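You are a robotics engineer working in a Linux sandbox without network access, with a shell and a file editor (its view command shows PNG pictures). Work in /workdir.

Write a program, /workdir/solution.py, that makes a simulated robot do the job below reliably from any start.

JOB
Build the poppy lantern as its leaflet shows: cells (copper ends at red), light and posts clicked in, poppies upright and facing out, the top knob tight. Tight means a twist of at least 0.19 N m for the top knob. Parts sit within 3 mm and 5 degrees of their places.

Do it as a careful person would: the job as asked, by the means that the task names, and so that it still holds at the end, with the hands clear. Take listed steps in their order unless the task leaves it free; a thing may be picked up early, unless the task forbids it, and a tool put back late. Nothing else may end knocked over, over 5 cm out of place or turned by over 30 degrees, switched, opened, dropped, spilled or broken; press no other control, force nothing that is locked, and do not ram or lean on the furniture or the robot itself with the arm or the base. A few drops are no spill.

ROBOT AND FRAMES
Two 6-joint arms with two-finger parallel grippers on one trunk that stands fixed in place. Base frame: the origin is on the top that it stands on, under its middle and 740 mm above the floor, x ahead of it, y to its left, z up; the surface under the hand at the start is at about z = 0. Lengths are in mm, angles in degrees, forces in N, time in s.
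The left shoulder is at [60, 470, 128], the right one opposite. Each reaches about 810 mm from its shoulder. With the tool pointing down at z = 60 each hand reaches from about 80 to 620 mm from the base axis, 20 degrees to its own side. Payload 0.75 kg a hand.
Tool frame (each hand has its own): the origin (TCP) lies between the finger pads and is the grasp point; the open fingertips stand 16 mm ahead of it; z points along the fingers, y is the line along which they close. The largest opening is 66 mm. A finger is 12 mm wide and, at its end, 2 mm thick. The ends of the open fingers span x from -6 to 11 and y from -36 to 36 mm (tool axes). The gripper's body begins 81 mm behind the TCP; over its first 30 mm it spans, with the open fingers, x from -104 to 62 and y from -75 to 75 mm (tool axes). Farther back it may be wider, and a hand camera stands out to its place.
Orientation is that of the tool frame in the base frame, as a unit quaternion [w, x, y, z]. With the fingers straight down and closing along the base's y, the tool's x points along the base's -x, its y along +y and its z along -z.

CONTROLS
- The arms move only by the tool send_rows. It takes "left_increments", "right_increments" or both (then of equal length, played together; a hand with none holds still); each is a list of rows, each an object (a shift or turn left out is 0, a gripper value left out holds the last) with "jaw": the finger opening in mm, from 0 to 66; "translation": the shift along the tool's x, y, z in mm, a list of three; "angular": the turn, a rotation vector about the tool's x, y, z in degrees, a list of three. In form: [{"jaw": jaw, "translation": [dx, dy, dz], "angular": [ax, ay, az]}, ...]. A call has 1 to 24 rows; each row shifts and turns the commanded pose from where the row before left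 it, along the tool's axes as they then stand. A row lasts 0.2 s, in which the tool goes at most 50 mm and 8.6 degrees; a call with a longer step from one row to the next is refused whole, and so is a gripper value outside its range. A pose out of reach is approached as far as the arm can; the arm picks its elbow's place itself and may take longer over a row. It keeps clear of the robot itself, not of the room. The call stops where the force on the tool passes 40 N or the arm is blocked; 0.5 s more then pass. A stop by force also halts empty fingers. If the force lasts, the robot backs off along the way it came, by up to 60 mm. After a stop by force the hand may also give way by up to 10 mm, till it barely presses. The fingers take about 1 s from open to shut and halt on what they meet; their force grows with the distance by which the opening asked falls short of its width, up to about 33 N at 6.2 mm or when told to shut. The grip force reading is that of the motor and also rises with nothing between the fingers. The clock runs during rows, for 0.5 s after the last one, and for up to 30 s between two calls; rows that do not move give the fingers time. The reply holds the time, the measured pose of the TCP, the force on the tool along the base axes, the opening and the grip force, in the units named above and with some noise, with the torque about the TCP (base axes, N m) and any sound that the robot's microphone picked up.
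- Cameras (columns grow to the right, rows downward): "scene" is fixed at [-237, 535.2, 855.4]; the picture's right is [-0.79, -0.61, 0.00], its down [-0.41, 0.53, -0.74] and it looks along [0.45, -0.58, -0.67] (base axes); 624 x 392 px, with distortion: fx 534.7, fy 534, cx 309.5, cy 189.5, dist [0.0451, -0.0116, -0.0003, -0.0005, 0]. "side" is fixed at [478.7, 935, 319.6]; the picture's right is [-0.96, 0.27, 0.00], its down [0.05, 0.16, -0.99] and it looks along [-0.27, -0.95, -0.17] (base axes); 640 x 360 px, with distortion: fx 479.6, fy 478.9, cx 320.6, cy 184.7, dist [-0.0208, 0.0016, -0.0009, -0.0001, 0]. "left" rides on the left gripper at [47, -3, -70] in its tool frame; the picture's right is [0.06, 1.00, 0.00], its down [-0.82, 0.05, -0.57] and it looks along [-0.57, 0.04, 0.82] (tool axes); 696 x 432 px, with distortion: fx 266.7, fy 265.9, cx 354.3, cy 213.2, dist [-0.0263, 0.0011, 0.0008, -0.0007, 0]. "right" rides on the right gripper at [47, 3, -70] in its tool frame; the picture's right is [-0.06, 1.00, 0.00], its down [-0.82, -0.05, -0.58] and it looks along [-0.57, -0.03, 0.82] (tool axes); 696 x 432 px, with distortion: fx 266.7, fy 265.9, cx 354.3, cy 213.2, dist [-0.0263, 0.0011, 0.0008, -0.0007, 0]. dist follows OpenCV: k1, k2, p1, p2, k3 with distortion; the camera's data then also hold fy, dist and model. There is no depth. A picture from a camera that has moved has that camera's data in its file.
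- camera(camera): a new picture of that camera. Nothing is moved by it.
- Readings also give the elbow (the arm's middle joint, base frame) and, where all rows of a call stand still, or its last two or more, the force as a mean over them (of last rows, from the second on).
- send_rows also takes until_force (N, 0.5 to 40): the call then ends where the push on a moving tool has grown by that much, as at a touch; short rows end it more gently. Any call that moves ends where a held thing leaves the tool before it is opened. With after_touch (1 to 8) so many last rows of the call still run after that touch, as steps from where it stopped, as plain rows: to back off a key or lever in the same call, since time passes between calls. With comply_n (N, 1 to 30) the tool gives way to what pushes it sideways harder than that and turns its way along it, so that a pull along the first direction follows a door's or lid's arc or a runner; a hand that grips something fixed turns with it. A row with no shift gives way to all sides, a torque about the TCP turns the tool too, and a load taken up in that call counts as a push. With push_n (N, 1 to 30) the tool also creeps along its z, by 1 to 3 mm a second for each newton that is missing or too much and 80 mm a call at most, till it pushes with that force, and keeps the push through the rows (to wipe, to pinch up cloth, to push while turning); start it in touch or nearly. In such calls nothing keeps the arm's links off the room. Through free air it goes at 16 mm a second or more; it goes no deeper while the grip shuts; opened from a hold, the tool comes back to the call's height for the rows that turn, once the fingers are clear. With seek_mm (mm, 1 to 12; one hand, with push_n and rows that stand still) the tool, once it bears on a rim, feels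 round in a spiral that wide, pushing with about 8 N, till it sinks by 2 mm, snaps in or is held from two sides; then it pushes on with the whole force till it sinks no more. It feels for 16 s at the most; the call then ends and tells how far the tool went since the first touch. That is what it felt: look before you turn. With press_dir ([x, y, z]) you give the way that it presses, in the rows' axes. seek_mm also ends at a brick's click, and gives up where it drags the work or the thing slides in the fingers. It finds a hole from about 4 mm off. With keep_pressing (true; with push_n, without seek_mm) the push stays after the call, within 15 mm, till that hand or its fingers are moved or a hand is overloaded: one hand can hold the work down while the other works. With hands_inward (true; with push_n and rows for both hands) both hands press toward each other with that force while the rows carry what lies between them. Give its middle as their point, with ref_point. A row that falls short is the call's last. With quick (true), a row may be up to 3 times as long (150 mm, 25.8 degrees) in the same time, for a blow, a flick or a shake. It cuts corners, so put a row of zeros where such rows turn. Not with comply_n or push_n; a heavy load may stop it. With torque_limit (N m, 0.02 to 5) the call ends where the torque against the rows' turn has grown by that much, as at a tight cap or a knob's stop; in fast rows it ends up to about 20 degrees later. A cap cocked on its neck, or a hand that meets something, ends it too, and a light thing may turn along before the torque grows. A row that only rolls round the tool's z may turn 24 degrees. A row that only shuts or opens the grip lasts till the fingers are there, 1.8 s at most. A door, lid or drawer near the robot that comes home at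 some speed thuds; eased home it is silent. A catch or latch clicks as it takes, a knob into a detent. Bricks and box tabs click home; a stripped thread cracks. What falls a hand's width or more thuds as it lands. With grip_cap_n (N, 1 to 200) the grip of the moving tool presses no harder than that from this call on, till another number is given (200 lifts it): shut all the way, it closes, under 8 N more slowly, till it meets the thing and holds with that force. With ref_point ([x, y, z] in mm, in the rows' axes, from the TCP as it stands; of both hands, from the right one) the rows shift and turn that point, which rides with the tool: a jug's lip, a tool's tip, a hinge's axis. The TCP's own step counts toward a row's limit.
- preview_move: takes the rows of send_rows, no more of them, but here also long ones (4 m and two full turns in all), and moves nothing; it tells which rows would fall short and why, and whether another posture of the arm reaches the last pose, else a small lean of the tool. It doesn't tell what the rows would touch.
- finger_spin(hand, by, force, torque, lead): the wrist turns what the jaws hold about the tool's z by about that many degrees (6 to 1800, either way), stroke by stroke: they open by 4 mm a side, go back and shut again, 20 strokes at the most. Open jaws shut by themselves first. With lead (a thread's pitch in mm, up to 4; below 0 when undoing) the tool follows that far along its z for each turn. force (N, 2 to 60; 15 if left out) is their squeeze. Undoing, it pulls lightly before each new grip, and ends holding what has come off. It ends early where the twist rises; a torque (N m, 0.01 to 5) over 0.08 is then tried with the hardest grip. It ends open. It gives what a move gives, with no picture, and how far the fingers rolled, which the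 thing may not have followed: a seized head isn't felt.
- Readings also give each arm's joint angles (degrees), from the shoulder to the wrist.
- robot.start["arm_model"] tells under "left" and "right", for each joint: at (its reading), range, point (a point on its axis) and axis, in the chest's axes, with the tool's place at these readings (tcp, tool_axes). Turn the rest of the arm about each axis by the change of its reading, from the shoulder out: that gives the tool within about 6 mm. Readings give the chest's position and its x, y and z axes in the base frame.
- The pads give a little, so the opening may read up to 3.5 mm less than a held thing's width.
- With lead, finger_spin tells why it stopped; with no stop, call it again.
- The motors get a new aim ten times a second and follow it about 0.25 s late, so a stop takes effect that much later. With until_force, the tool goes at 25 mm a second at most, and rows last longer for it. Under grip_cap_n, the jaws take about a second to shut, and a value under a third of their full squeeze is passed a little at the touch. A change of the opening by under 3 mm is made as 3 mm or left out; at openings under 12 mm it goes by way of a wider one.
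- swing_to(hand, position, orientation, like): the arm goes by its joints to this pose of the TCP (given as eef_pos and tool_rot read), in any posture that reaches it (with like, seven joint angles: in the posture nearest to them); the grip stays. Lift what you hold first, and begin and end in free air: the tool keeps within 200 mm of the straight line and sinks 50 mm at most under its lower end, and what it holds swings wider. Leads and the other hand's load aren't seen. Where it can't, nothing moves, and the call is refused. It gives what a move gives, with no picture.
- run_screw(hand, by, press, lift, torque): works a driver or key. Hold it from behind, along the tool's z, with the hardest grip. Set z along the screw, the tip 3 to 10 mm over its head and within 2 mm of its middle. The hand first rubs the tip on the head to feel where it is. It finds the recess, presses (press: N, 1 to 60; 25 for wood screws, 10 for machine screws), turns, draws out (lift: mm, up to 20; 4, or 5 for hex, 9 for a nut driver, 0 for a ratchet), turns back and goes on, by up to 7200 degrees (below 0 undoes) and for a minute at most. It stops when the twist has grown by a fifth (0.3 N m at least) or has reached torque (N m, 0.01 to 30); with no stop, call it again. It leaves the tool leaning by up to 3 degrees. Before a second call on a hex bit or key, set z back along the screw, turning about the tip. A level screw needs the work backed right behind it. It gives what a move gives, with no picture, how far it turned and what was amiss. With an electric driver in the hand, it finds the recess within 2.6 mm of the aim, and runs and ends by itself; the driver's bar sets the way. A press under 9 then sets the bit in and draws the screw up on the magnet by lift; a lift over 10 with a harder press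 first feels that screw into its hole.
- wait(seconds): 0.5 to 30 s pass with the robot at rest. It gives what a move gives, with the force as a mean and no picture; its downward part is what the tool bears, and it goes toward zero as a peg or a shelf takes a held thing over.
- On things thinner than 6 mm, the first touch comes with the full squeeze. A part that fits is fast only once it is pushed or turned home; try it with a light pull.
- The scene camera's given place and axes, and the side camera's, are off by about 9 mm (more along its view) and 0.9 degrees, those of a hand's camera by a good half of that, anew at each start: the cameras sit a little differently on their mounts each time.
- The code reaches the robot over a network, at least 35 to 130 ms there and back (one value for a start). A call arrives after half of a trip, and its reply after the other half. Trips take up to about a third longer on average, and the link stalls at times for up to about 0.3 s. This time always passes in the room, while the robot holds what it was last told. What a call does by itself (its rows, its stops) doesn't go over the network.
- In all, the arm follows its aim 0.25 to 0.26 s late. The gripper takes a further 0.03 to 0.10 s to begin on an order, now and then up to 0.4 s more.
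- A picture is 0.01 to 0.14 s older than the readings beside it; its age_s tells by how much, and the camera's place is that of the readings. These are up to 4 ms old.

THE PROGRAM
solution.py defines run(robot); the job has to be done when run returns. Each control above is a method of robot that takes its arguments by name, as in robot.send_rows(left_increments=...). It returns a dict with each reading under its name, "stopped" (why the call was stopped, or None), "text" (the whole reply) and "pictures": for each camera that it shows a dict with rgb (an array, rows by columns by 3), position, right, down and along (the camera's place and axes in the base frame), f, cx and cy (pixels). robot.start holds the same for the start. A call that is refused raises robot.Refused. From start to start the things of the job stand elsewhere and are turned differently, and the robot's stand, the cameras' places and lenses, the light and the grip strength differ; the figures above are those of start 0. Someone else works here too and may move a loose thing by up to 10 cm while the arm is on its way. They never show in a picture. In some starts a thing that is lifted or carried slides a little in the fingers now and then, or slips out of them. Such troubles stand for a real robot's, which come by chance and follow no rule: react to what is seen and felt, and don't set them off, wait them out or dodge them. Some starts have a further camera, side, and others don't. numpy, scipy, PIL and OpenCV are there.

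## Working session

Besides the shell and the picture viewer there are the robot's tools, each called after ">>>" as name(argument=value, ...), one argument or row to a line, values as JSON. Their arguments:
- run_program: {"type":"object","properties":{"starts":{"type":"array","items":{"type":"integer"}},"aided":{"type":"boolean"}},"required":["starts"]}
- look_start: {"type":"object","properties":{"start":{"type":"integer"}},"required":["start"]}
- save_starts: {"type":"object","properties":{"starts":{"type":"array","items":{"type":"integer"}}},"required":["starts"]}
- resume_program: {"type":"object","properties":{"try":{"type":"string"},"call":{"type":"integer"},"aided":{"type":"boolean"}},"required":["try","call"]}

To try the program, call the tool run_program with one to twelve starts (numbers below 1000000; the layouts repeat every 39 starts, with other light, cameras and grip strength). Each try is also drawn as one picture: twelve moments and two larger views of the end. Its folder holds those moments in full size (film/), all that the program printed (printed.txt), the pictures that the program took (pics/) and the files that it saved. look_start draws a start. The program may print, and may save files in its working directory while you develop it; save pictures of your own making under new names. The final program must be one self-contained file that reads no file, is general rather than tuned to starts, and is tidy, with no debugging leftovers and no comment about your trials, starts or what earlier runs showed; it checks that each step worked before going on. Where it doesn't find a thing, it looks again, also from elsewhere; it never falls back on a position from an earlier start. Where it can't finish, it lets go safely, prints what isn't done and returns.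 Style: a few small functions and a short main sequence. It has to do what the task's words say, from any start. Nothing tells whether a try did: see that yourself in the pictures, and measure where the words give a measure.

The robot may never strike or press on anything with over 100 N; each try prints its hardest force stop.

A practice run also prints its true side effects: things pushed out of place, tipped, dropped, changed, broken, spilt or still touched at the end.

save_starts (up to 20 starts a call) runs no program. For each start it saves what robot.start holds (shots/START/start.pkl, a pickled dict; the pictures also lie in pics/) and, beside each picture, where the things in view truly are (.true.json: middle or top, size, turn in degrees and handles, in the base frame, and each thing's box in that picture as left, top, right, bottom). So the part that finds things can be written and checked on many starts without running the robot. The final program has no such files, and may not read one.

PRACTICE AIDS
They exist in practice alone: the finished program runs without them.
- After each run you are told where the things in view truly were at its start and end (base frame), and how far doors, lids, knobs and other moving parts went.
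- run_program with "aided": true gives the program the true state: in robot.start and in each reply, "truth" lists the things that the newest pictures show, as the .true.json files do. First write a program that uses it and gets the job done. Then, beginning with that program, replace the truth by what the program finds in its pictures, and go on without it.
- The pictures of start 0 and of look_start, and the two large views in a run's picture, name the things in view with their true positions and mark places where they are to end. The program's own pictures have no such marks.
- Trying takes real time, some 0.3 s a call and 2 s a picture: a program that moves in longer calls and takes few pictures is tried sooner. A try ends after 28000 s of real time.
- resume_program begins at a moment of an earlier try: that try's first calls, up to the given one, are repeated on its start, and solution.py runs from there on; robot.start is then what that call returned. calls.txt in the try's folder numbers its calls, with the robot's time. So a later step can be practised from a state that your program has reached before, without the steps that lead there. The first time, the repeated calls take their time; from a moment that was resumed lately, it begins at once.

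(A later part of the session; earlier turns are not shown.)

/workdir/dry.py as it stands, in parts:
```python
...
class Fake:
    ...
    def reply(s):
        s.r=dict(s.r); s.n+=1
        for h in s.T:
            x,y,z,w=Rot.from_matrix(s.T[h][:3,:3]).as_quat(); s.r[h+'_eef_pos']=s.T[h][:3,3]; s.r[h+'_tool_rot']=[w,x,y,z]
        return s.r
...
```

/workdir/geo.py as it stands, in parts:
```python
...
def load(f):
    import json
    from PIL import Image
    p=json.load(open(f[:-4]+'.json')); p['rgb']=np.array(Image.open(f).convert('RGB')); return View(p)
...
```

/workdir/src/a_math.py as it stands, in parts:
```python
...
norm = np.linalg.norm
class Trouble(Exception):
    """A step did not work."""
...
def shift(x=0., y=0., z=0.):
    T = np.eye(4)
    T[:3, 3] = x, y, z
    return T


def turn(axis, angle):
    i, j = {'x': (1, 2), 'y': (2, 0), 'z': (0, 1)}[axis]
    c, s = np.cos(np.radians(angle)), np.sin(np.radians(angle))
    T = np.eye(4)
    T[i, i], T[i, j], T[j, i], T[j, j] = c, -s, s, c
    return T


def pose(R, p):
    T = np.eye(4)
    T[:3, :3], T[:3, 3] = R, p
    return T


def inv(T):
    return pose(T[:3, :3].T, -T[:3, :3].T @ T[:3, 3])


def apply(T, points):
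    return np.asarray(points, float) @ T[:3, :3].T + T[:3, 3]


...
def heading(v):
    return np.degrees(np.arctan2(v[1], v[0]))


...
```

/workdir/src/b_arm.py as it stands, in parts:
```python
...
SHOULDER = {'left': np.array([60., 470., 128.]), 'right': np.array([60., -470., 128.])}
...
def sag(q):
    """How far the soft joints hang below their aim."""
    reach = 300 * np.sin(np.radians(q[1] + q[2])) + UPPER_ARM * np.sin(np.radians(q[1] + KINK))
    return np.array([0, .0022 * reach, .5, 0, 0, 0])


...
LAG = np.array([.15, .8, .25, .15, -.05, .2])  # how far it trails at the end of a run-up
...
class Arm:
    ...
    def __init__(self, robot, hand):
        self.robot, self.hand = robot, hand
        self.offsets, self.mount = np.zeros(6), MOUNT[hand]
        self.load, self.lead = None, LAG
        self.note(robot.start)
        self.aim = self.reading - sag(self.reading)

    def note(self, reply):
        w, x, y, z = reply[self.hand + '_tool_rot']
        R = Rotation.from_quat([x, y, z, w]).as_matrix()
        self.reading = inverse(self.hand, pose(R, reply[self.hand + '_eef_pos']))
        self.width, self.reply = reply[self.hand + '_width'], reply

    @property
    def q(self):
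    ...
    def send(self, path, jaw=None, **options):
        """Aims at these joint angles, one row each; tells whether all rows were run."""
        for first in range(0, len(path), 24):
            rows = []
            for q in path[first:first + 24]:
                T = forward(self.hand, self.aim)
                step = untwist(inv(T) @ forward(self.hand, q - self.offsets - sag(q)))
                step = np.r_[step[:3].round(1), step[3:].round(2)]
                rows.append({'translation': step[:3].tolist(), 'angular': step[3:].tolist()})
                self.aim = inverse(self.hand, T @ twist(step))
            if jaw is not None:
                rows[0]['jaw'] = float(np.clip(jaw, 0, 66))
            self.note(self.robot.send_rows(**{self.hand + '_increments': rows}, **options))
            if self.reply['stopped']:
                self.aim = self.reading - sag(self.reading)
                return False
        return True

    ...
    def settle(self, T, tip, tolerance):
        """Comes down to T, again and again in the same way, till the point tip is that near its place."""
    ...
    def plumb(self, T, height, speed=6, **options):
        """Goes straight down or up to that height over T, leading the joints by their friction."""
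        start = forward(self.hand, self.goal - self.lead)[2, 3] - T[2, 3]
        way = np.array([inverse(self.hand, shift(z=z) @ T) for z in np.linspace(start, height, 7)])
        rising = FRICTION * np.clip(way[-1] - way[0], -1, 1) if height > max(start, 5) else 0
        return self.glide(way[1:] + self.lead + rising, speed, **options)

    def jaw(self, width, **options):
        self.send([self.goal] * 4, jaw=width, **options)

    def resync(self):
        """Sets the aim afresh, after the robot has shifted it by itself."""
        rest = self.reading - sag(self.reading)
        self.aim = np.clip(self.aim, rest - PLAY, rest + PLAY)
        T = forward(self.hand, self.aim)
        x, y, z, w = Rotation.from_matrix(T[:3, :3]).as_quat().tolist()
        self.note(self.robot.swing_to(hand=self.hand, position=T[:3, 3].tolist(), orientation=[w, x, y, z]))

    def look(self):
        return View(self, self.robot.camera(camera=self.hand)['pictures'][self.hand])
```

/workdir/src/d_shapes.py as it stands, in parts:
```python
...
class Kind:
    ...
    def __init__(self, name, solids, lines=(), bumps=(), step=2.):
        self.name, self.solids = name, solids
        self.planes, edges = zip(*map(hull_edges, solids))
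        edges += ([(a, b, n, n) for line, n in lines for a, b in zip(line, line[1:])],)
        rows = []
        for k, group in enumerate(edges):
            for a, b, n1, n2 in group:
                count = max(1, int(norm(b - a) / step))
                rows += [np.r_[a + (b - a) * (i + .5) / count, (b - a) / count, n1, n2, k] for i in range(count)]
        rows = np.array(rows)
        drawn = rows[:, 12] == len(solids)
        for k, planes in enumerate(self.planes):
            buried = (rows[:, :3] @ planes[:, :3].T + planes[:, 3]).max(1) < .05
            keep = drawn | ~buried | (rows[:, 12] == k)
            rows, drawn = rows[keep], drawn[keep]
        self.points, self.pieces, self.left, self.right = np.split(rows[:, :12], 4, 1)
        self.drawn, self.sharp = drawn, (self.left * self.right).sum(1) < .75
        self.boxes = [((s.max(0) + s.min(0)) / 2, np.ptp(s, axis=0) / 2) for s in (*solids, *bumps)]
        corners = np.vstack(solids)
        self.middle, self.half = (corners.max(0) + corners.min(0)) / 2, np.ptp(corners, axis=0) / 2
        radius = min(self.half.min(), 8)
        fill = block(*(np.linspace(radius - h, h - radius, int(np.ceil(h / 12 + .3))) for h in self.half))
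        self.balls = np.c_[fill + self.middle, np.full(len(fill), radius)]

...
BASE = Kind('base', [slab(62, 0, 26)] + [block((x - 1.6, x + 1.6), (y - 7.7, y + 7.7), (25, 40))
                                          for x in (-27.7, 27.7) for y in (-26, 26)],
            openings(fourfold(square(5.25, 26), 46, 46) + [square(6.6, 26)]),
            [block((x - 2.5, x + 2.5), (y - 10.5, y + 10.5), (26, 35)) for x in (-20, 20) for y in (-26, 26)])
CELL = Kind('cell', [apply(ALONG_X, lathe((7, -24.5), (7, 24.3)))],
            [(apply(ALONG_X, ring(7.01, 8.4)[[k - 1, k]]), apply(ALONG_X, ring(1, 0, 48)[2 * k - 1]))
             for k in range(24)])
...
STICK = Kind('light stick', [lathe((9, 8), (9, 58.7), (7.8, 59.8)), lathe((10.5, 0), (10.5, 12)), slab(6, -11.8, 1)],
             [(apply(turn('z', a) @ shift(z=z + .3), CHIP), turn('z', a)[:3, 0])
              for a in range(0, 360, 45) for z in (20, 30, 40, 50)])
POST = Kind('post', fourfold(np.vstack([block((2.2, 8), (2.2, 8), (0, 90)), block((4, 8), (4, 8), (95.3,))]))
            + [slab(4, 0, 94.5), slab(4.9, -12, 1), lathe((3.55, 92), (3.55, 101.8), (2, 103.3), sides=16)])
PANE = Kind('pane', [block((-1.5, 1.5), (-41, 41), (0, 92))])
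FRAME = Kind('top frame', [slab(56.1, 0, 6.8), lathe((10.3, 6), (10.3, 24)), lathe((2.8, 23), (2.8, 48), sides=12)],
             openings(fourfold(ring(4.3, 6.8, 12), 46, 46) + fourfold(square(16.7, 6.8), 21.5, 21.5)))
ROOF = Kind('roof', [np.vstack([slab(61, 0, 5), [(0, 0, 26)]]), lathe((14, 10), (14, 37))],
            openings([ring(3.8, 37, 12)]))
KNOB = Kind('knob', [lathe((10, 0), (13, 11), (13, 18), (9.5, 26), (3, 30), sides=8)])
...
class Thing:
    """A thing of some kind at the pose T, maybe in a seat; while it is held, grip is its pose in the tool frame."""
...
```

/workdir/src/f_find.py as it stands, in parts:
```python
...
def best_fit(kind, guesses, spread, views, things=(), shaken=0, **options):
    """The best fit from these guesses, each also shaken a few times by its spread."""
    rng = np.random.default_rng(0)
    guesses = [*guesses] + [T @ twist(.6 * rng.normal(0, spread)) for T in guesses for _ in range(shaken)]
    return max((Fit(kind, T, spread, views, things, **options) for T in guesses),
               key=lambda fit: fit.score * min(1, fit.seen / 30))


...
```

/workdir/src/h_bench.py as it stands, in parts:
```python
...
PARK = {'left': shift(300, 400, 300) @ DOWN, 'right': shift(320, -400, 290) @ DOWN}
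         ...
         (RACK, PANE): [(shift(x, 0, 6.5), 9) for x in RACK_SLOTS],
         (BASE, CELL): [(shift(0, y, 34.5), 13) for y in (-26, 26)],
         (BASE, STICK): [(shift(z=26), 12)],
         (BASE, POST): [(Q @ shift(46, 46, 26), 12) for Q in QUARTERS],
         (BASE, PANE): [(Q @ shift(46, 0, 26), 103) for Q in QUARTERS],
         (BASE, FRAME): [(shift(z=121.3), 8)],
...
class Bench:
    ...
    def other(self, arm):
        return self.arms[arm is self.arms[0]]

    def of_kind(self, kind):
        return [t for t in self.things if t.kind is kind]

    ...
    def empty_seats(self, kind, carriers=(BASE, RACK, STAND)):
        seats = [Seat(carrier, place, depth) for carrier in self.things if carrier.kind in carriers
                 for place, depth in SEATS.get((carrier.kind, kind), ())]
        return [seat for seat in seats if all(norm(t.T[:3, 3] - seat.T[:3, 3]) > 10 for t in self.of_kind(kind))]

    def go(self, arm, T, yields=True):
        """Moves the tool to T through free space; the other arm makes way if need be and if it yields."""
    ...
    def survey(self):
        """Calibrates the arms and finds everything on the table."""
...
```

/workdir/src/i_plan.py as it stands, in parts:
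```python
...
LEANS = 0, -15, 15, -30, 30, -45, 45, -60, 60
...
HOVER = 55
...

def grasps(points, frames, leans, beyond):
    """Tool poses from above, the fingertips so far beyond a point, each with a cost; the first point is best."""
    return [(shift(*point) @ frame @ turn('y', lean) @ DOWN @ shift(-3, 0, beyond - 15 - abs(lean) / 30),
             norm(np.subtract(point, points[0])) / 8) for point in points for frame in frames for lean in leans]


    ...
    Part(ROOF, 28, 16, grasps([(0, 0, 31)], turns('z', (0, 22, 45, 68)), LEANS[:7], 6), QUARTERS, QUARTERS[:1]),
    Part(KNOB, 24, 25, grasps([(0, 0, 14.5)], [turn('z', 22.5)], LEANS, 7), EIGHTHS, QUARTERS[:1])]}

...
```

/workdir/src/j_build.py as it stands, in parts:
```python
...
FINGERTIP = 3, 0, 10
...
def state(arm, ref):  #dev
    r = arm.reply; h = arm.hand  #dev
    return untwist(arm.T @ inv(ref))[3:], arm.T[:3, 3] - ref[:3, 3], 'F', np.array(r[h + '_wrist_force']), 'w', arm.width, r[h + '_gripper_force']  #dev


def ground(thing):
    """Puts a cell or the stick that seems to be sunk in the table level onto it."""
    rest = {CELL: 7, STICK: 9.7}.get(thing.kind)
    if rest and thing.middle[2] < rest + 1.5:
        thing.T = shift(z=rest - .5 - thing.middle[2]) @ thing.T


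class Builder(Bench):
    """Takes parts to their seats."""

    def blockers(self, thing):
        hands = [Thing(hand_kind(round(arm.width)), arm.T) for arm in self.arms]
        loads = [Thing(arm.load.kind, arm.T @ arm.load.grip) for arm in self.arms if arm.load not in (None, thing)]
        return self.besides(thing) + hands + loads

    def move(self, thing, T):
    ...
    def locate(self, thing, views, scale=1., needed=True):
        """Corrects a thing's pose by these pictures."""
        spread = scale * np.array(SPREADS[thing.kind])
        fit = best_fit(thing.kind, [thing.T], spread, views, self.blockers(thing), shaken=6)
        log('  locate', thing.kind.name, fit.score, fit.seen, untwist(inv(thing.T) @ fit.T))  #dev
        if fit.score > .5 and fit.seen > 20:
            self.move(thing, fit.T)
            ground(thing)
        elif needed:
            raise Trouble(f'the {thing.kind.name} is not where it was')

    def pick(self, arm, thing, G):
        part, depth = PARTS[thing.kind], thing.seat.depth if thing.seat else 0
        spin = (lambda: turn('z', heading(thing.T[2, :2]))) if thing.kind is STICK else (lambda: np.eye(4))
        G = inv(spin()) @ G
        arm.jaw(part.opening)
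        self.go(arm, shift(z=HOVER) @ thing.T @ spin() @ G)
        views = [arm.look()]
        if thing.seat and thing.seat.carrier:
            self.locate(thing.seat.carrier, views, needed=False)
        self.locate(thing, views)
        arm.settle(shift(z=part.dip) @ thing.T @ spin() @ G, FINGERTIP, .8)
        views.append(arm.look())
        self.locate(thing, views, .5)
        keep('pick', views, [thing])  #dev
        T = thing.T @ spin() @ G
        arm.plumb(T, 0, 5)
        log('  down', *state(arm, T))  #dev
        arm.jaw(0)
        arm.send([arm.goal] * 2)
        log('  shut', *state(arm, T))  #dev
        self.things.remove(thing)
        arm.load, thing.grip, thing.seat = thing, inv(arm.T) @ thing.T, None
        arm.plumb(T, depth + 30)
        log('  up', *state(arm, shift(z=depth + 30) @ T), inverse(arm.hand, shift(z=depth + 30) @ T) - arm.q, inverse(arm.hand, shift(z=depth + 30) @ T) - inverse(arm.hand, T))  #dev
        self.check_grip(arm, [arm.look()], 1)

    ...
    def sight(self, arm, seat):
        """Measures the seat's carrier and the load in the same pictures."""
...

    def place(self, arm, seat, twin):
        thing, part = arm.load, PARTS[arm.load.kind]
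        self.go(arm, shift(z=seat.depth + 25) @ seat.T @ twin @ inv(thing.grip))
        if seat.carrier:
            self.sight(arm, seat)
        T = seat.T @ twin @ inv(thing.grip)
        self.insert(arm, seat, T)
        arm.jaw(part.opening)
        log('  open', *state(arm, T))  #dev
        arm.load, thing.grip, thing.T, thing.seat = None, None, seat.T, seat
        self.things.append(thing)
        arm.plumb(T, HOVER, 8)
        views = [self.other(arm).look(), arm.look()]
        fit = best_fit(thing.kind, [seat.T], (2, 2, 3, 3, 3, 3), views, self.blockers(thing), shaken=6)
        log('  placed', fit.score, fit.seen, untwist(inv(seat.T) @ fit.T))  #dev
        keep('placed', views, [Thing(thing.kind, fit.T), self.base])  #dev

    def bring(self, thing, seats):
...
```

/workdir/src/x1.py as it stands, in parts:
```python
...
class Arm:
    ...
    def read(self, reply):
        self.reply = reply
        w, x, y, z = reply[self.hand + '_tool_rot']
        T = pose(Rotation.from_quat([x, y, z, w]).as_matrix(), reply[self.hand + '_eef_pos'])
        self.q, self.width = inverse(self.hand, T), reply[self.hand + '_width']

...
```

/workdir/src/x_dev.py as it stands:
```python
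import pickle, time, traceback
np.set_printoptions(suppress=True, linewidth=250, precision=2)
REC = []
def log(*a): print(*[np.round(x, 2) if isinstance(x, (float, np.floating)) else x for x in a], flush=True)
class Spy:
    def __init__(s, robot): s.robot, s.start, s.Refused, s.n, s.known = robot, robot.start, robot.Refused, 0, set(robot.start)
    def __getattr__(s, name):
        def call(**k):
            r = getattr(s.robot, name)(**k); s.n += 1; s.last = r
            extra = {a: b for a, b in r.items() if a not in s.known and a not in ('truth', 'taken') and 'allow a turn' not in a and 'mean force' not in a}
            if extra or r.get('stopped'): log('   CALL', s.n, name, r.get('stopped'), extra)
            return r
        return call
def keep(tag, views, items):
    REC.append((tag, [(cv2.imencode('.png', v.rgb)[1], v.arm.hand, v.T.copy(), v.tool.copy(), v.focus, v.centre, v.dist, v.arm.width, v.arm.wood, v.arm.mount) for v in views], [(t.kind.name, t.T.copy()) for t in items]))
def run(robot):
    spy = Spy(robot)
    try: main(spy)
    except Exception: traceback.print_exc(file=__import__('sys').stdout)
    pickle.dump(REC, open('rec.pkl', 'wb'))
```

View /workdir/v/a.png

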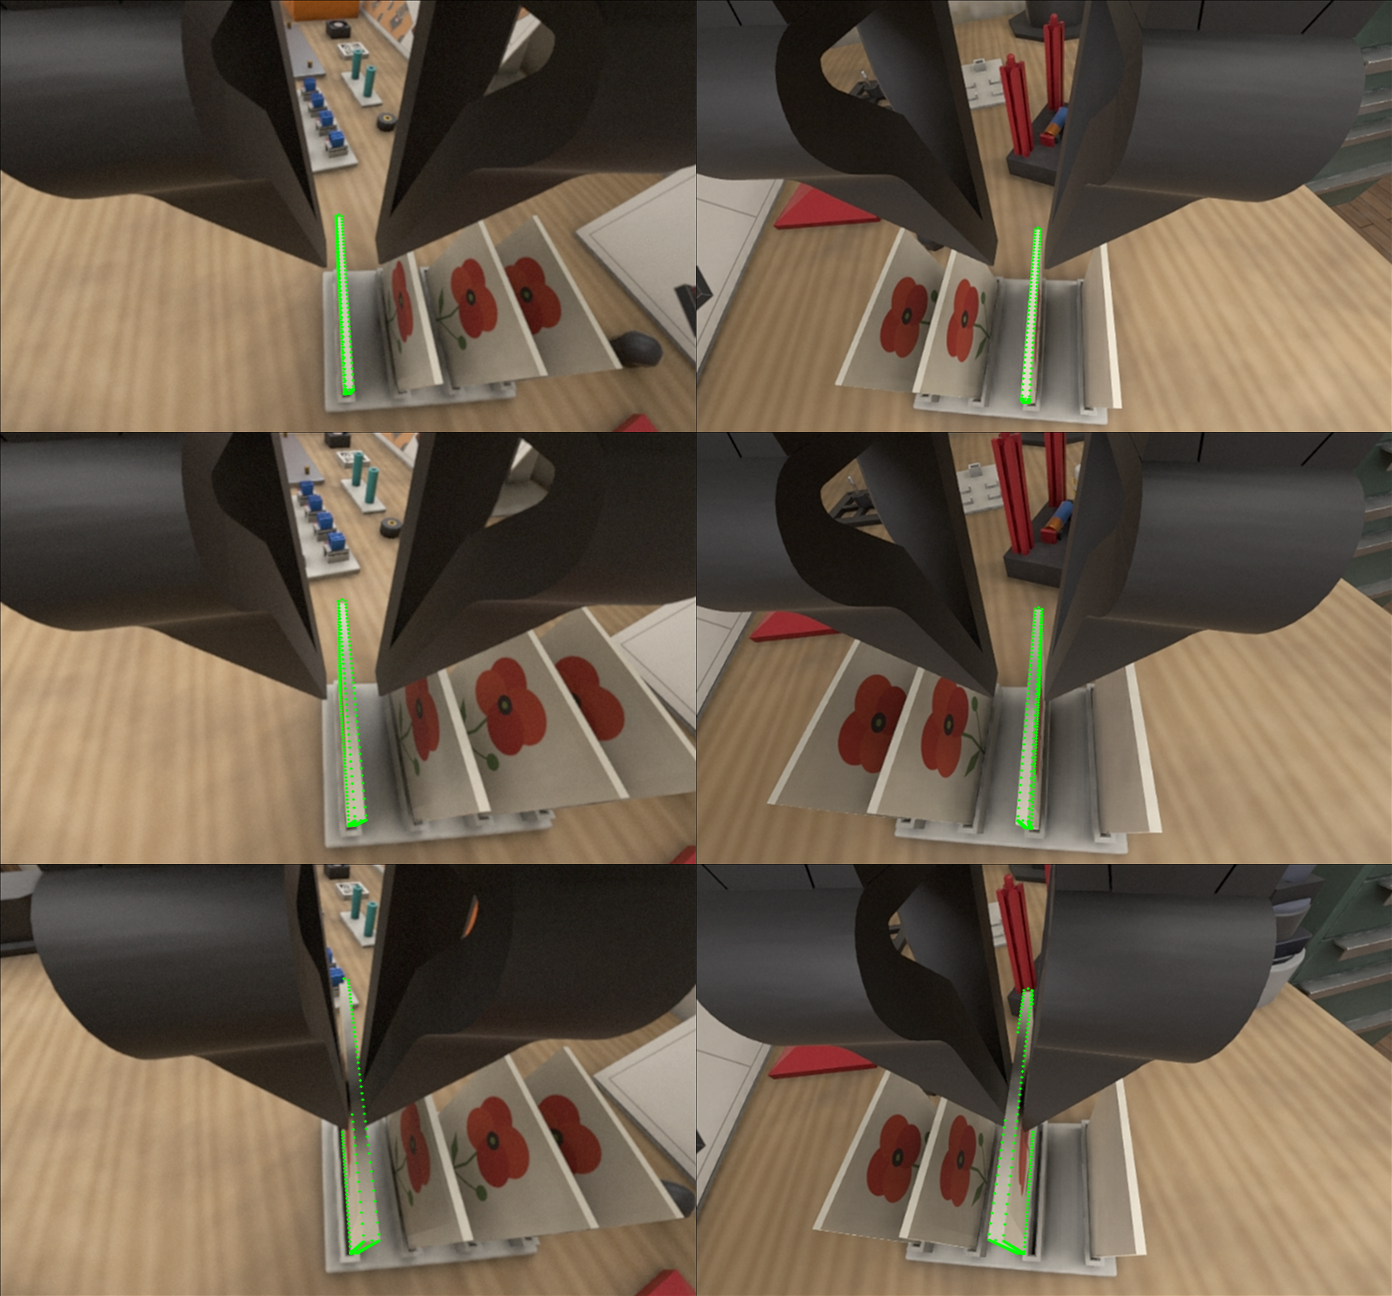

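```bash
cd /workdir && python - <<'E'
p='/workdir/src/b_arm.py'; s=open(p).read()
s=s.replace("        self.load, self.lead = None, LAG\n","        self.load, self.lead, self.clicked, self.adrift = None, LAG, False, True\n")
s=s.replace("""        self.width, self.reply = reply[self.hand + '_width'], reply
""","""        self.width, self.reply = reply[self.hand + '_width'], reply
        self.clicked |= any(sound in reply.get('heard', '') for sound in ('snap', 'click'))
""")
s=s.replace("""            if self.reply['stopped']:
                self.aim = self.reading - sag(self.reading)
                return False
""","""            if self.reply['stopped'] or 'push_n' in options:
                self.aim, self.adrift = self.reading - sag(self.reading), True
                return False
""")
s=s.replace("""        rest = self.reading - sag(self.reading)
""","""        rest, self.adrift = self.reading - sag(self.reading), False
""")
s=s.replace("""    def jaw(self""","""    def rise(self, T, height):
        self.plumb(T, height, 8)
        if self.adrift:
            self.resync()

    def feel(self, force):
        \"\"\"Presses down, and feels round for the hole where the load bears on a rim.\"\"\"
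        self.send([self.goal] * 2, push_n=force, seek_mm=3, press_dir=(-self.T[2, :3]).round(4).tolist())
        self.lead = np.zeros(6)

    def jaw(self""")
open(p,'w').write(s)

p='/workdir/src/h_bench.py'; s=open(p).read()
s=s.replace("shift(0, y, 34.5), 13","shift(0, y, 36), 12").replace("(shift(z=26), 12)","(shift(z=26.5), 12)").replace("shift(46, 0, 26), 103","shift(46, 0, 27), 102")
open(p,'w').write(s)

p='/workdir/src/i_plan.py'; s=open(p).read()
s=s.replace("def grasps(points, frames, leans, beyond):","def grasps(points, frames, leans, beyond, across=3):").replace("shift(-3, 0, beyond","shift(-across, 0, beyond")
s=s.replace("[turn('z', 22.5)], LEANS, 7)","[turn('z', 22.5)], LEANS, 7, 0)")
open(p,'w').write(s)

p='/workdir/src/j_build.py'; s=open(p).read()
s=s.replace("""        fit = best_fit(thing.kind, [thing.T], spread, views, self.blockers(thing), shaken=6)
        log('  locate'""","""        guesses = [thing.T]
        if thing.kind is PANE and scale == 1:
            upright = pose(turn('z', heading(thing.T[:2, 0]))[:3, :3], thing.T[:3, 3])
            guesses = [upright @ shift(x) @ turn('y', lean) for x in (-3, 0, 3) for lean in (-3, 0, 3)]
        fit = best_fit(thing.kind, guesses, spread, views, self.blockers(thing), shaken=8 // len(guesses))
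        log('  locate'""")
s=s.replace("arm.plumb(T, depth + 30)","arm.rise(T, depth + 30)").replace("arm.plumb(T, HOVER, 8)","arm.rise(T, HOVER)")
old=s[s.index("        if seat.carrier:\n            self.sight"):s.index("        arm.jaw(part.opening)\n        log('  open'")]
s=s.replace(old,"""        T = self.insert(arm, seat, twin) if seat.carrier else self.set_down(arm, seat.T @ twin @ inv(thing.grip))
""")
s=s.replace("""    def place(self, arm""","""    def set_down(self, arm, T):
        arm.settle(shift(z=5) @ T, FINGERTIP, 2)
        arm.plumb(T, -2.5, 3)
        log('  set', *state(arm, T))  #dev
        return T

    def insert(self, arm, seat, twin):
        thing = arm.load
        for attempt in range(5):
            self.sight(arm, seat)
            T = seat.T @ twin @ inv(thing.grip)
            arm.settle(shift(z=seat.depth + 2.5) @ T, apply(thing.grip, (0, 0, thing.kind.bottom)), .4)
            if push_home(arm, T, seat.depth, seat.carrier.kind is BASE and thing.kind in (CELL, STICK, POST)):
                return T
            keep('blocked', [self.other(arm).look(), arm.look()], [Thing(thing.kind, arm.T @ thing.grip), self.base])  #dev
            arm.rise(T, seat.depth + 25)
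        raise Trouble(f'the {thing.kind.name} does not go in')

    def place(self, arm""")
s=s.replace("""class Builder(""","""def push_home(arm, T, depth, clicks):
    \"\"\"Lowers the load into its seat, which the tool pose T stands for; tells whether it is home.\"\"\"
    z, ahead, arm.clicked = depth + 2.5, 0, False
    low = LOW.get(arm.load.kind, 3)  #dev
    while not arm.clicked:
        z -= 10 if 15 < z < depth - 15 else 4
        arm.plumb(T, z, 4)
        log('  z', z, *state(arm, T))  #dev
        height = arm.height(T)
        ahead = min(ahead, height - z)
        if height - z - ahead > (15 if clicks and height < 7.5 else 3.5):
            break
    for _ in range(2):
        if arm.clicked or not clicks and arm.height(T) < low:
            break
        height = arm.height(T)
        arm.plumb(T, height - 1.5, 4)
        arm.feel(22 if clicks else 8)
        log('  seek', *state(arm, T))  #dev
        if arm.height(T) > height - 20:
            break
    if not arm.adrift:
        arm.plumb(T, arm.height(T) - 1, 4)
    return arm.clicked if clicks else arm.height(T) < low


LOW = {ROOF: 25, KNOB: 25}  #dev


class Builder(""")
open(p,'w').write(s)
p='/workdir/src/d_shapes.py'; s=open(p).read()
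s=s.replace("        radius = min(self.half.min(), 8)\n","        self.bottom, radius = corners[:, 2].min(), min(self.half.min(), 8)\n")
open(p,'w').write(s)
p='/workdir/src/x_dev.py'; s=open(p).read()
s=s.replace("""and 'mean force' not in a}""","""and 'mean force' not in a and not a.startswith('stopped in')}""").replace("r.get('stopped'), extra)","str(r.get('stopped'))[:90], *extra.values())")
open(p,'w').write(s)
E
cat > src/y4.py <<'E'
_ins = Builder.insert
def insert(self, arm, seat, twin):
    T = _ins(self, arm, seat, twin)
    if arm.load.kind in (FRAME, ROOF, KNOB): keep('home', [self.other(arm).look(), arm.look()], [Thing(arm.load.kind, arm.T @ arm.load.grip), self.base])
    if arm.load.kind is KNOB:
        for _ in range(2):
            arm.note(self.robot.finger_spin(hand=arm.hand, by=1440, force=15, torque=.3, lead=1.0)); log('  spin', *state(arm, T), arm.reply[arm.hand + '_torque'])
            log('TEXT', ' '.join(l for l in arm.reply['text'].split('\n') if not l.startswith(('left_', 'right_', 'chest'))))
            keep('spun', [self.other(arm).look(), arm.look()], [Thing(arm.load.kind, arm.T @ arm.load.grip), self.base])
            if arm.reply['stopped']: break
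        arm.aim, arm.adrift = arm.reading - sag(arm.reading), True
    return T
Builder.insert = insert
def main(robot):
    B = Builder(robot); B.survey(); log('calls', robot.n)
    for t in B.things: ground(t)
    for kind in CELL, STICK, POST, PANE, FRAME, ROOF, KNOB:
        for t in sorted(B.of_kind(kind), key=lambda t: norm(t.T[:3, 3] - SHOULDER['right'])):
            B.bring(t, B.empty_seats(kind, (BASE,)))
    for arm in B.arms: B.go(arm, PARK[arm.hand])
    for _ in range(30): log(' ' * 90)
E
./build.sh y4
```

```text
(no output)
```

>>> run_program(
  starts=[3,13],
  aided=true,
)

```text
start 3: the program ran to its end; ended at 1064 s after 572 calls; force stops 0; side effects: none; picture: runs/018_start3/film.png
truly, at the start (base frame, mm): lantern base middle [190.0, -141.0, 21.0], turned 101.0 degrees; poppy pane middle [216.0, 54.0, 52.0], turned -105.0 degrees; poppy pane middle [251.0, 44.0, 52.0], turned -105.0 degrees; poppy pane middle [290.0, 33.0, 52.0], turned -105.0 degrees; poppy pane middle [325.0, 23.0, 52.0], turned -105.0 degrees; top frame middle [391.0, -300.0, 24.0], turned -86.0 degrees; lantern roof middle [346.0, -133.0, 19.0], turned -86.0 degrees; lantern cell middle [58.0, -264.0, 7.0], turned -33.0 degrees; lantern cell middle [243.0, -282.0, 17.0], turned -93.0 degrees; light stick middle [433.0, -436.0, 10.0], turned 36.0 degrees; grooved post middle [292.0, -261.0, 65.0], turned -93.0 degrees; grooved post middle [290.0, -300.0, 65.0], turned -93.0 degrees; grooved post middle [287.0, -339.0, 65.0], turned -93.0 degrees; grooved post middle [285.0, -378.0, 65.0], turned -93.0 degrees; top knob middle [430.0, -33.0, 15.0], turned -107.0 degrees; spacer sleeve middle [360.0, 406.0, 26.0], turned 90.0 degrees
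truly, at the end (base frame, mm): lantern base middle [190.0, -140.0, 21.0], turned 101.0 degrees; poppy pane middle [145.0, -148.0, 74.0], turned -79.0 degrees; poppy pane middle [182.0, -95.0, 74.0], turned -169.0 degrees; poppy pane middle [199.0, -185.0, 74.0], turned 11.0 degrees; poppy pane middle [326.0, 21.0, 52.0], turned -104.0 degrees; top frame middle [190.0, -139.0, 146.0], turned -79.0 degrees; lantern roof middle [190.0, -138.0, 145.0], turned -79.0 degrees; lantern cell middle [165.0, -145.0, 38.0], turned 101.0 degrees; lantern cell middle [216.0, -135.0, 38.0], turned 101.0 degrees; light stick middle [190.0, -139.0, 52.0], turned -168.0 degrees; grooved post middle [244.0, -176.0, 73.0], turned -79.0 degrees; grooved post middle [226.0, -86.0, 73.0], turned -79.0 degrees; grooved post middle [154.0, -194.0, 73.0], turned 11.0 degrees; grooved post middle [136.0, -104.0, 73.0], turned 11.0 degrees; top knob middle [430.0, -33.0, 15.0], turned -107.0 degrees; lantern leaflet middle [577.0, -140.0, 133.0], turned -90.0 degrees
6.9] w 26.3 33.1
  up [-0.91  0.69 -0.14] [-1.74 -3.14 -3.95] F [ 1.3  0.4 -7.2] w 26.3 33.1 [ 0.06 -0.37 -0.22  0.06 -0.55 -0.1 ] [ 0.   -2.42 -2.41  0.01  4.82 -0.01]
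  grip 0.64 169.41 [-0.16  0.3  -0.56  0.03 -0.48  0.11] [0.16 0.16 0.17 0.12 0.13 0.11]
PLACE lean 0.85 True call 542
  locate base 0.76 106.43 [-0.45 -0.36 -0.33 -0.04 -0.04 -0.1 ]
  anchor left 0.76 107.03 [ 0.13 -0.01  0.1   0.07  0.04  0.01]
  anchor right 0 0 [0. 0. 0. 0. 0. 0.]
  grip 0.54 443.72 [ 0.4   0.33  0.29  0.02  0.55 -0.11] [0.13 0.14 0.13 0.09 0.09 0.09]
   settle [ 2.22 -0.43  0.39] [-0.22 -0.08  0.01 -0.21 -0.13 -0.12]
   settle [-1.49 -1.04  1.21] [ 0.15 -0.25  0.07  0.02  0.25  0.24]
   settle [-0.48 -0.39 -0.9 ] [ 0.15 -0.05  0.23 -0.14 -0.13  0.14]
   settle [-0.38 -0.19 -0.7 ] [ 0.14 -0.01  0.14 -0.14 -0.08  0.08]
  z 39.5 [-0.05  0.16 -0.06] [ 0.36 -0.32 39.7 ] F [0.5 2.1 4.5] w 26.3 33.5
  z 35.5 [ 0.    0.06 -0.05] [ 0.24 -0.03 36.  ] F [0.2 2.  5.8] w 26.3 33.0
  z 31.5 [ 0.    0.06 -0.03] [ 0.03 -0.16 31.3 ] F [0.4 1.9 5.3] w 26.3 33.1
  z 27.5 [ 0.16  0.01 -0.02] [ 0.12 -0.38 27.81] F [0.9 1.2 4.7] w 26.3 33.1
  z 23.5 [ 0.01  0.06 -0.01] [-0.19 -0.31 23.6 ] F [0.4 1.6 4.7] w 26.3 33.1
  z 13.5 [0.01 0.06 0.01] [ 0.07  0.04 13.89] F [0.6 0.9 5.1] w 26.3 32.6
  z 9.5 [ 0.01  0.07 -0.08] [0.05 0.42 9.29] F [0.3 1.6 3.9] w 26.3 32.8
  z 5.5 [ 0.16  0.02 -0.07] [-0.06 -0.    5.59] F [0.8 1.7 4.2] w 26.3 32.8
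  z 1.5 [-0.04  0.17 -0.06] [-0.38  0.07  1.38] F [0.8 0.7 2.7] w 26.3 32.9
  z -2.5 [ 0.06 -0.03 -0.05] [-0.19  0.77 -0.32] F [ 1.8  4.6 14.1] w 26.3 32.6
  z -6.5 [ 0.53 -0.18 -0.05] [-0.2   0.77 -0.31] F [ 0.3  2.8 16.4] w 26.3 33.2
  open [ 0.12 -0.13 -0.05] [-0.2   0.56 -1.71] F [-0.1 -2.   1.3] w 39.4 0.0
  placed 0.63 463.91 [ 1.55 -0.83  0.27 -0.05 -0.44 -0.12]
PICK knob right lean 0.26 True call 569
  locate knob 0.43 56.19 [ 1.18  1.37  0.11  0.25 -0.22  8.55]
Traceback (most recent call last):
  File "solution.py", line 1314, in run
    try: main(spy)
         ~~~~^^^^^
  File "solution.py", line 1335, in main
    B.bring(t, B.empty_seats(kind, (BASE,)))
    ~~~~~~~^^^^^^^^^^^^^^^^^^^^^^^^^^^^^^^^^
  File "solution.py", line 1291, in bring
    self.pick(arm, thing, G)
    ~~~~~~~~~^^^^^^^^^^^^^^^
  File "solution.py", line 1207, in pick
    self.locate(thing, views)
    ~~~~~~~~~~~^^^^^^^^^^^^^^
  File "solution.py", line 1196, in locate
    raise Trouble(f'the {thing.kind.name} is not where it was')
<run_path>.Trouble: the knob is not where it was

start 13: the program ran to its end; ended at 711 s after 356 calls; force stops 0; side effects: lt panel3 is still touched; picture: runs/018_start13/film.png
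truly, at the start (base frame, mm): lantern base middle [156.0, -38.0, 21.0], turned 52.0 degrees; poppy pane middle [215.0, 172.0, 52.0], turned -107.0 degrees; poppy pane middle [250.0, 161.0, 52.0], turned -107.0 degrees; poppy pane middle [289.0, 149.0, 52.0], turned -107.0 degrees; poppy pane middle [323.0, 139.0, 52.0], turned -107.0 degrees; top frame middle [431.0, -280.0, 24.0], turned -103.0 degrees; lantern roof middle [442.0, -72.0, 19.0], turned -101.0 degrees; lantern cell middle [193.0, -231.0, 10.0], turned 166.0 degrees; lantern cell middle [274.0, -222.0, 17.0], turned -91.0 degrees; light stick middle [311.0, -147.0, 10.0], turned -168.0 degrees; grooved post middle [322.0, -199.0, 65.0], turned -91.0 degrees; grooved post middle [322.0, -238.0, 65.0], turned -91.0 degrees; grooved post middle [321.0, -277.0, 65.0], turned -91.0 degrees; grooved post middle [321.0, -316.0, 65.0], turned -91.0 degrees; top knob middle [331.0, 43.0, 15.0], turned -52.0 degrees; panel rack middle [269.0, 155.0, 10.0], turned -107.0 degrees
truly, at the end (base frame, mm): lantern base middle [150.0, -38.0, 21.0], turned 47.0 degrees; poppy pane middle [230.0, 171.0, 52.0], turned -107.0 degrees; poppy pane middle [116.0, -6.0, 74.0], turned -133.0 degrees; poppy pane middle [185.0, -3.0, 206.0], turned 142.0 degrees; poppy pane middle [333.0, 139.0, 52.0], turned -107.0 degrees; top frame middle [431.0, -280.0, 24.0], turned -103.0 degrees; lantern roof middle [442.0, -72.0, 19.0], turned -101.0 degrees; lantern cell middle [169.0, -56.0, 37.0], turned 47.0 degrees; lantern cell middle [130.0, -20.0, 37.0], turned 47.0 degrees; light stick middle [150.0, -38.0, 52.0], turned -44.0 degrees; grooved post middle [85.0, -40.0, 73.0], turned -133.0 degrees; grooved post middle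 [147.0, 27.0, 73.0], turned -133.0 degrees; grooved post middle [152.0, -103.0, 73.0], turned -43.0 degrees; grooved post middle [215.0, -36.0, 73.0], turned -43.0 degrees; top knob middle [331.0, 43.0, 15.0], turned -52.0 degrees; parts stand middle [272.0, -259.0, 10.0], turned -91.0 degrees
9   6.1] w 2.1 32.7
  z 74.5 [ 0.54  0.1  -0.04] [-0.22 -1.63 67.62] F [  1.6 -16.3   6.5] w 2.1 32.7
  z 64.5 [ 0.54  0.1  -0.12] [-0.06 -1.78 60.41] F [  1.1 -10.3   5.2] w 2.1 32.6
  z 54.5 [ 0.44  0.05 -0.24] [-0.41 -1.96 49.5 ] F [  0.3 -13.4   4.3] w 2.1 32.2
  z 44.5 [ 0.44  0.06 -0.32] [-0.47 -1.88 41.2 ] F [  0.4 -10.    4.1] w 2.1 32.7
   CALL 332 send_rows None [-2.3, 2.5, -0.7]
  seek [-0.96  1.18 -4.38] [-3.26  0.39 -1.44] F [-6.5 -8.4 14.2] w 2.1 32.9
  open [ 0.1   0.75 -3.12] [11.24  5.72 -7.83] F [-1.5 -1.7  4.5] w 17.2 0.7
  placed 0.61 145.62 [-0.12 -0.18  2.1   2.41  0.97  0.31]
PICK pane left lean 2.96 True call 337
  locate rack 0.57 406.05 [-2.86 -1.37 -1.25  0.04  0.05 -0.16]
  locate pane 0.65 120.83 [-3.47  0.13  0.21  0.38  5.02 -0.34]
   settle [0.07 0.89 0.31] [ 0.01 -0.05  0.    0.15  0.19  0.23]
   settle [-1.02 -0.36 -0.07] [ 0.01 -0.05  0.07 -0.33 -0.02 -0.07]
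   settle [ 0.25  0.44 -0.43] [ 0.04 -0.07  0.19  0.04 -0.22 -0.17]
  locate pane 0.59 239.56 [ 0.14  0.04 -0.14 -0.14 -0.05  0.04]
  down [ 0.01 -0.04 -0.29] [ 0.58 -0.16 -0.1 ] F [-0.3 -1.3  5.2] w 17.0 0.0
  shut [ 0.   -0.04 -0.38] [ 0.09 -0.36 -0.49] F [ 1.4 -1.8  5.9] w 2.1 32.8
  up [ 0.47  0.28 -0.  ] [-0.24  1.89 -1.71] F [ 0.2 -0.9 -7.3] w 2.1 32.9 [-0.11 -0.13 -0.16 -0.04 -0.25 -0.11] [ 0.   -2.58 -4.44 -0.08  7.01  0.21]
  grip 0.69 129.49 [-1.62  1.67  0.64  0.77  1.78 -0.47] [0.19 0.34 0.55 0.23 0.11 0.12]
PLACE lean 1.02 True call 351
  locate base 0.44 182.6 [-4.64 -0.87 -0.07 -0.11 -0.04 -5.03]
Traceback (most recent call last):
  File "solution.py", line 1314, in run
    try: main(spy)
         ~~~~^^^^^
  File "solution.py", line 1335, in main
    B.bring(t, B.empty_seats(kind, (BASE,)))
    ~~~~~~~^^^^^^^^^^^^^^^^^^^^^^^^^^^^^^^^^
  File "solution.py", line 1294, in bring
    self.place(arm, seat, twin)
    ~~~~~~~~~~^^^^^^^^^^^^^^^^^
  File "solution.py", line 1276, in place
    T = self.insert(arm, seat, twin) if seat.carrier else self.set_down(arm, seat.T @ twin @ inv(thing.grip))
        ~~~~~~~~~~~^^^^^^^^^^^^^^^^^
  File "solution.py", line 1319, in insert
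    T = _ins(self, arm, seat, twin)
  File "solution.py", line 1264, in insert
    self.sight(arm, seat)
    ~~~~~~~~~~^^^^^^^^^^^
  File "solution.py", line 1247, in sight
    self.locate(carrier, views)
    ~~~~~~~~~~~^^^^^^^^^^^^^^^^
  File "solution.py", line 1196, in locate
    raise Trouble(f'the {thing.kind.name} is not where it was')
<run_path>.Trouble: the base is not where it was
```

```bash
cd /workdir && cat > pr.sh <<'E'
#!/bin/bash
# pr.sh 017_start3 : filtered, compact log
grep -v "   settle\|^ *$" /workdir/runs/$1/printed.txt | sed -e 's/; the commanded pose is now the measured one//g; s/\[ */[/g; s/  */ /g; s/ w [0-9.]* 3[0-9.]*$//; s/stopped in row 2 (\(right\|left\) hand): it sank and bears again, or is held from two sides[^[]*/SANK /' | cut -c1-${2:-150}
E
./pr.sh 018_start3 | awk '/PICK post/{p=1} p' | grep "PICK\|PLACE\|CALL\|seek\|placed" | head -32;  ./pr.sh 018_start3 | awk '/PICK pane/{n++} n>=4' | grep -v "anchor\| down\| shut\| open" | head -70
```

```text
PICK post right lean 0.28 True call 170
PLACE lean 0.78 True call 183
 CALL 198 send_rows SANK [-0.2, 0.0, -1.0] snap
 seek [0.52 -0.15 -0.67] [-0.37 0.77 -1.01] F [-0.7 -4.1 -3.4]
 placed 0.72 387.52 [0.59 0.14 -0.53 0.32 0.13 -0.66]
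PICK post right lean 0.22 True call 203
PLACE lean 1.43 True call 216
 CALL 230 send_rows None snap
 placed 0.72 418.01 [0.12 0.16 0.07 0.07 -0.59 0.06]
PICK post right lean 0.44 True call 235
PLACE lean 1.3 True call 247
 CALL 269 send_rows SANK [-0.1, 1.0, -1.4] snap
 seek [-0.9 -0.04 -0.27] [0.03 1.53 -2.9 ] F [4. 7.9 7.3]
 placed 0.72 450.02 [0.52 0.08 -0.31 0.06 0.22 -0.08]
PICK post right lean 0.27 True call 274
PLACE lean 0.73 True call 285
 CALL 302 send_rows SANK [0.1, 0.1, -1.5] snap
 seek [-0.8 0.38 -0.27] [0.71 1.32 0.06] F [4.5 6.8 6.2]
 placed 0.72 423.16 [0.73 0.1 -0.55 0.03 -0.01 -0.29]
PICK pane right lean 3.02 True call 307
PLACE lean 0.5 True call 319
 placed 0.72 214.65 [-0.25 1.16 -0.01 -0.43 -0.44 -0.1 ]
PICK pane right lean 2.99 True call 352
PLACE lean 0.2 True call 364
 placed 0.69 223.34 [0.66 -0.61 1.26 0.01 -0.05 -0.04]
PICK pane right lean 2.36 True call 392
PLACE lean 1.97 True call 404
 placed 0.76 231.67 [0.06 -0.64 -0.91 -0.29 0.38 -0.18]
PICK pane right lean 1.76 True call 436
PLACE lean 1.17 True call 450
 placed 0.41 134.54 [-4. 1.21 -2.21 0.14 0.4 0.71]
PICK top frame right lean 0.17 True call 499
PICK pane right lean 1.76 True call 436
 locate rack 0.6 548.22 [1.36 1.19 -0.94 -0.15 0.31 0.07]
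 locate pane 0.53 148.8 [2.86 -0.35 -0.04 1.41 1. 0.32]
 locate pane 0.5 312.61 [-0.07 -0.22 0.11 0.06 0.12 -0.05]
 up [-0.81 0.51 0.01] [-1.42 -0.04 -11.39] F [-12.4 -24.2 -7. ] w 0.0 25.6 [-0.1 -0.52 -1.23 -0.09 0.79 -0.1 ] [0. 1.27 -9.85 -0. 8.59 -0.01]
 grip 0.57 85.34 [-0.38 1. -0.55 0.27 0.56 0.35] [0.2 0.26 1.69 0.18 0.13 0.22]
PLACE lean 1.17 True call 450
 locate base 0.69 268.69 [-0.28 -0.19 -0. -0.08 -0.16 -0.03]
 grip 0.31 239.9 [2.38 1.19 -0.53 -1.07 -1.8 -1.15] [0.18 0.49 0.32 0.36 0.13 0.17]
 z 100.5 [-0.13 0.11 0.13] [-0.76 0.06 99.42] F [2.4 3.1 5.3] w 0.0 26.5
 z 96.5 [-0.13 0.11 0.13] [-1.07 0.35 96.52] F [1.8 3.3 5.2] w 0.0 25.6
 z 92.5 [0.12 0.05 0.15] [-1.09 0.52 91.92] F [1.8 2. 6.5] w 0.0 26.4
 z 88.5 [0.12 0.05 0.15] [-0.8 0.5 89.12] F [0.7 0.3 4.8] w 0.0 25.5
 z 84.5 [0.12 0.05 0.17] [-1.22 0.88 84.42] F [2.2 2.7 5.3] w 0.0 25.6
 z 74.5 [0.05 -0.03 0.03] [-0.96 1.03 74.52] F [1. 1.1 4.6] w 0.0 25.5
 z 64.5 [-0.04 0.04 0.06] [-1.49 0.47 64.32] F [1.2 2.9 5. ] w 0.0 26.0
 z 54.5 [0.05 -0.03 0.08] [-1.14 0.72 54.31] F [0. 2.9 5. ] w 0.0 26.1
 z 44.5 [0.05 -0.02 0.11] [-1.48 0.47 45.31] F [0.6 1.6 6.1] w 0.0 26.0
 z 34.5 [0.06 -0.02 0.13] [-1.63 0.12 34.7 ] F [0.7 1.8 5.5] w 0.0 25.4
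 z 24.5 [0.06 -0.01 0.16] [-0.99 1.27 25.08] F [0.7 1.2 6.3] w 0.0 25.7
 z 14.5 [-0.28 0.12 -0.06] [-1.14 1.11 13.57] F [-0.4 0.6 3.4] w 0.0 26.3
 z 10.5 [0.04 0.16 -0.06] [-0.86 1. 10.96] F [0.8 1.9 5. ] w 0.0 25.8
 z 6.5 [0.13 0.09 -0.05] [-1.08 0.78 7.26] F [-0.4 0.6 4.5] w 0.0 25.1
 z 2.5 [0.14 0.09 -0.04] [-1.41 0.66 3.26] F [1. 0.4 4.5] w 0.0 25.2
 z -1.5 [0.14 0.09 -0.03] [-1.23 0.54 -1.24] F [1.1 1.3 4.3] w 0.0 26.0
 z -5.5 [0.05 0.17 -0.02] [-1.26 0.52 -5.65] F [1.8 3.1 5.1] w 0.0 25.3
 z -9.5 [0.05 0.17 -0.08] [-1.58 0.2 -9.65] F [1. 1.8 4.7] w 0.0 25.9
 z -13.5 [0.14 0.1 -0. ] [-1.31 0.98 -13.46] F [-0.3 2.2 5. ] w 0.0 25.7
 z -17.5 [0.14 0.11 0.01] [-1.43 0.16 -17.66] F [0.8 2.5 5.7] w 0.0 26.1
 z -21.5 [0.15 0.11 0.02] [-1.15 0.45 -20.87] F [0.8 1.6 5.2] w 0.0 26.1
 z -25.5 [0.15 0.11 0.03] [-1.18 0.23 -25.17] F [-0.2 0.9 4.2] w 0.0 25.8
 z -29.5 [0.06 0.19 0.04] [-0.51 0.31 -29.78] F [1.7 2.8 4.3] w 0.0 26.1
 z -33.5 [0.15 0.12 0.04] [-0.53 0.19 -32.98] F [0.7 0.1 4.9] w 0.0 25.8
 z -37.5 [0.06 0.2 0.06] [-0.66 0.27 -37.79] F [-0.4 0.7 4.5] w 0.0 25.8
 z -41.5 [0.15 0.13 0.06] [-0.59 0.56 -41.1 ] F [0. 2. 4.2] w 0.0 26.0
 z -45.5 [0.16 0.13 0.07] [-0.52 0.64 -45.41] F [1.6 1.7 5.7] w 0.0 25.6
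 z -49.5 [0.16 0.14 0.08] [-0.84 0.02 -48.91] F [0.4 2.1 4.6] w 0.0 25.6
 z -53.5 [0.16 0.14 0.09] [-0.97 0.1 -53.51] F [0.8 1.3 5. ] w 0.0 25.8
 z -57.5 [0.16 0.15 0.1 ] [-0.4 0.79 -56.83] F [0. 0.6 4.9] w 0.0 26.4
 z -61.5 [0.17 0.15 0.11] [-0.73 0.57 -60.83] F [0.8 1.8 5.7] w 0.0 25.8
 z -65.5 [0.51 0.03 0.45] [-0.16 1.67 -62.74] F [-0.7 -1.2 11.6] w 0.0 25.9
 placed 0.41 134.54 [-4. 1.21 -2.21 0.14 0.4 0.71]
PICK top frame right lean 0.17 True call 499
 locate top frame 0.65 460.9 [-0.27 0.22 -0.78 -0.07 0.13 -0.1 ]
 locate top frame 0.61 732.7 [0.18 0.03 -0.11 0.01 0.22 0.07]
 up [-0.28 0.83 -0.15] [-2.81 -0. -2.57] F [0.6 0.3 -8.5] w 20.2 33.1 [-0.12 -0.34 -0.08 -0.16 -0.44 -0.19] [0. -3.17 -2.11 0.01 5.29 -0.01]
 grip 0.62 341.96 [-0.45 1. -0.58 0.49 -0.29 0.02] [0.15 0.15 0.16 0.1 0.11 0.09]
PLACE lean 0.54 True call 512
 locate base 0.78 135.5 [0.01 0.65 0.01 0.22 0.09 -0.07]
 grip 0.65 803.43 [-0.1 0.53 -3.71 0.23 -0.11 0.19] [0.11 0.13 0.12 0.08 0.08 0.08]
 z 6.5 [-0.04 0.1 -0.03] [-0.08 0.31 6.06] F [2.4 2.1 7.2]
 z 2.5 [0.01 0. -0.01] [-0.19 -0.31 2.07] F [0.6 1. 5.2]
 z -1.5 [0.11 0.06 -0.01] [-0.01 -0.03 -0.64] F [2.2 2.6 11.3]
 z -5.5 [0.32 -0.09 -0.01] [-0.01 -0.02 -0.63] F [0.3 -1.4 15.5]
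 placed 0.65 935.68 [0.34 -0.62 0.63 0.07 -0.31 0.04]
PICK roof right lean 0.46 True call 530
 locate roof 0.72 211.24 [-0.57 -0.23 0.3 0.27 -0.11 -0. ]
 locate roof 0.68 296.91 [-0.14 -0.19 0. -0.02 -0.05 0.21]
 up [-0.91 0.69 -0.14] [-1.74 -3.14 -3.95] F [1.3 0.4 -7.2] w 26.3 33.1 [0.06 -0.37 -0.22 0.06 -0.55 -0.1 ] [0. -2.42 -2.41 0.01 4.82 -0.01]
 grip 0.64 169.41 [-0.16 0.3 -0.56 0.03 -0.48 0.11] [0.16 0.16 0.17 0.12 0.13 0.11]
PLACE lean 0.85 True call 542
 locate base 0.76 106.43 [-0.45 -0.36 -0.33 -0.04 -0.04 -0.1 ]
 grip 0.54 443.72 [0.4 0.33 0.29 0.02 0.55 -0.11] [0.13 0.14 0.13 0.09 0.09 0.09]
 z 39.5 [-0.05 0.16 -0.06] [0.36 -0.32 39.7 ] F [0.5 2.1 4.5]
 z 35.5 [0. 0.06 -0.05] [0.24 -0.03 36. ] F [0.2 2. 5.8]
 z 31.5 [0. 0.06 -0.03] [0.03 -0.16 31.3 ] F [0.4 1.9 5.3]
 z 27.5 [0.16 0.01 -0.02] [0.12 -0.38 27.81] F [0.9 1.2 4.7]
 z 23.5 [0.01 0.06 -0.01] [-0.19 -0.31 23.6 ] F [0.4 1.6 4.7]
 z 13.5 [0.01 0.06 0.01] [0.07 0.04 13.89] F [0.6 0.9 5.1]
 z 9.5 [0.01 0.07 -0.08] [0.05 0.42 9.29] F [0.3 1.6 3.9]
```

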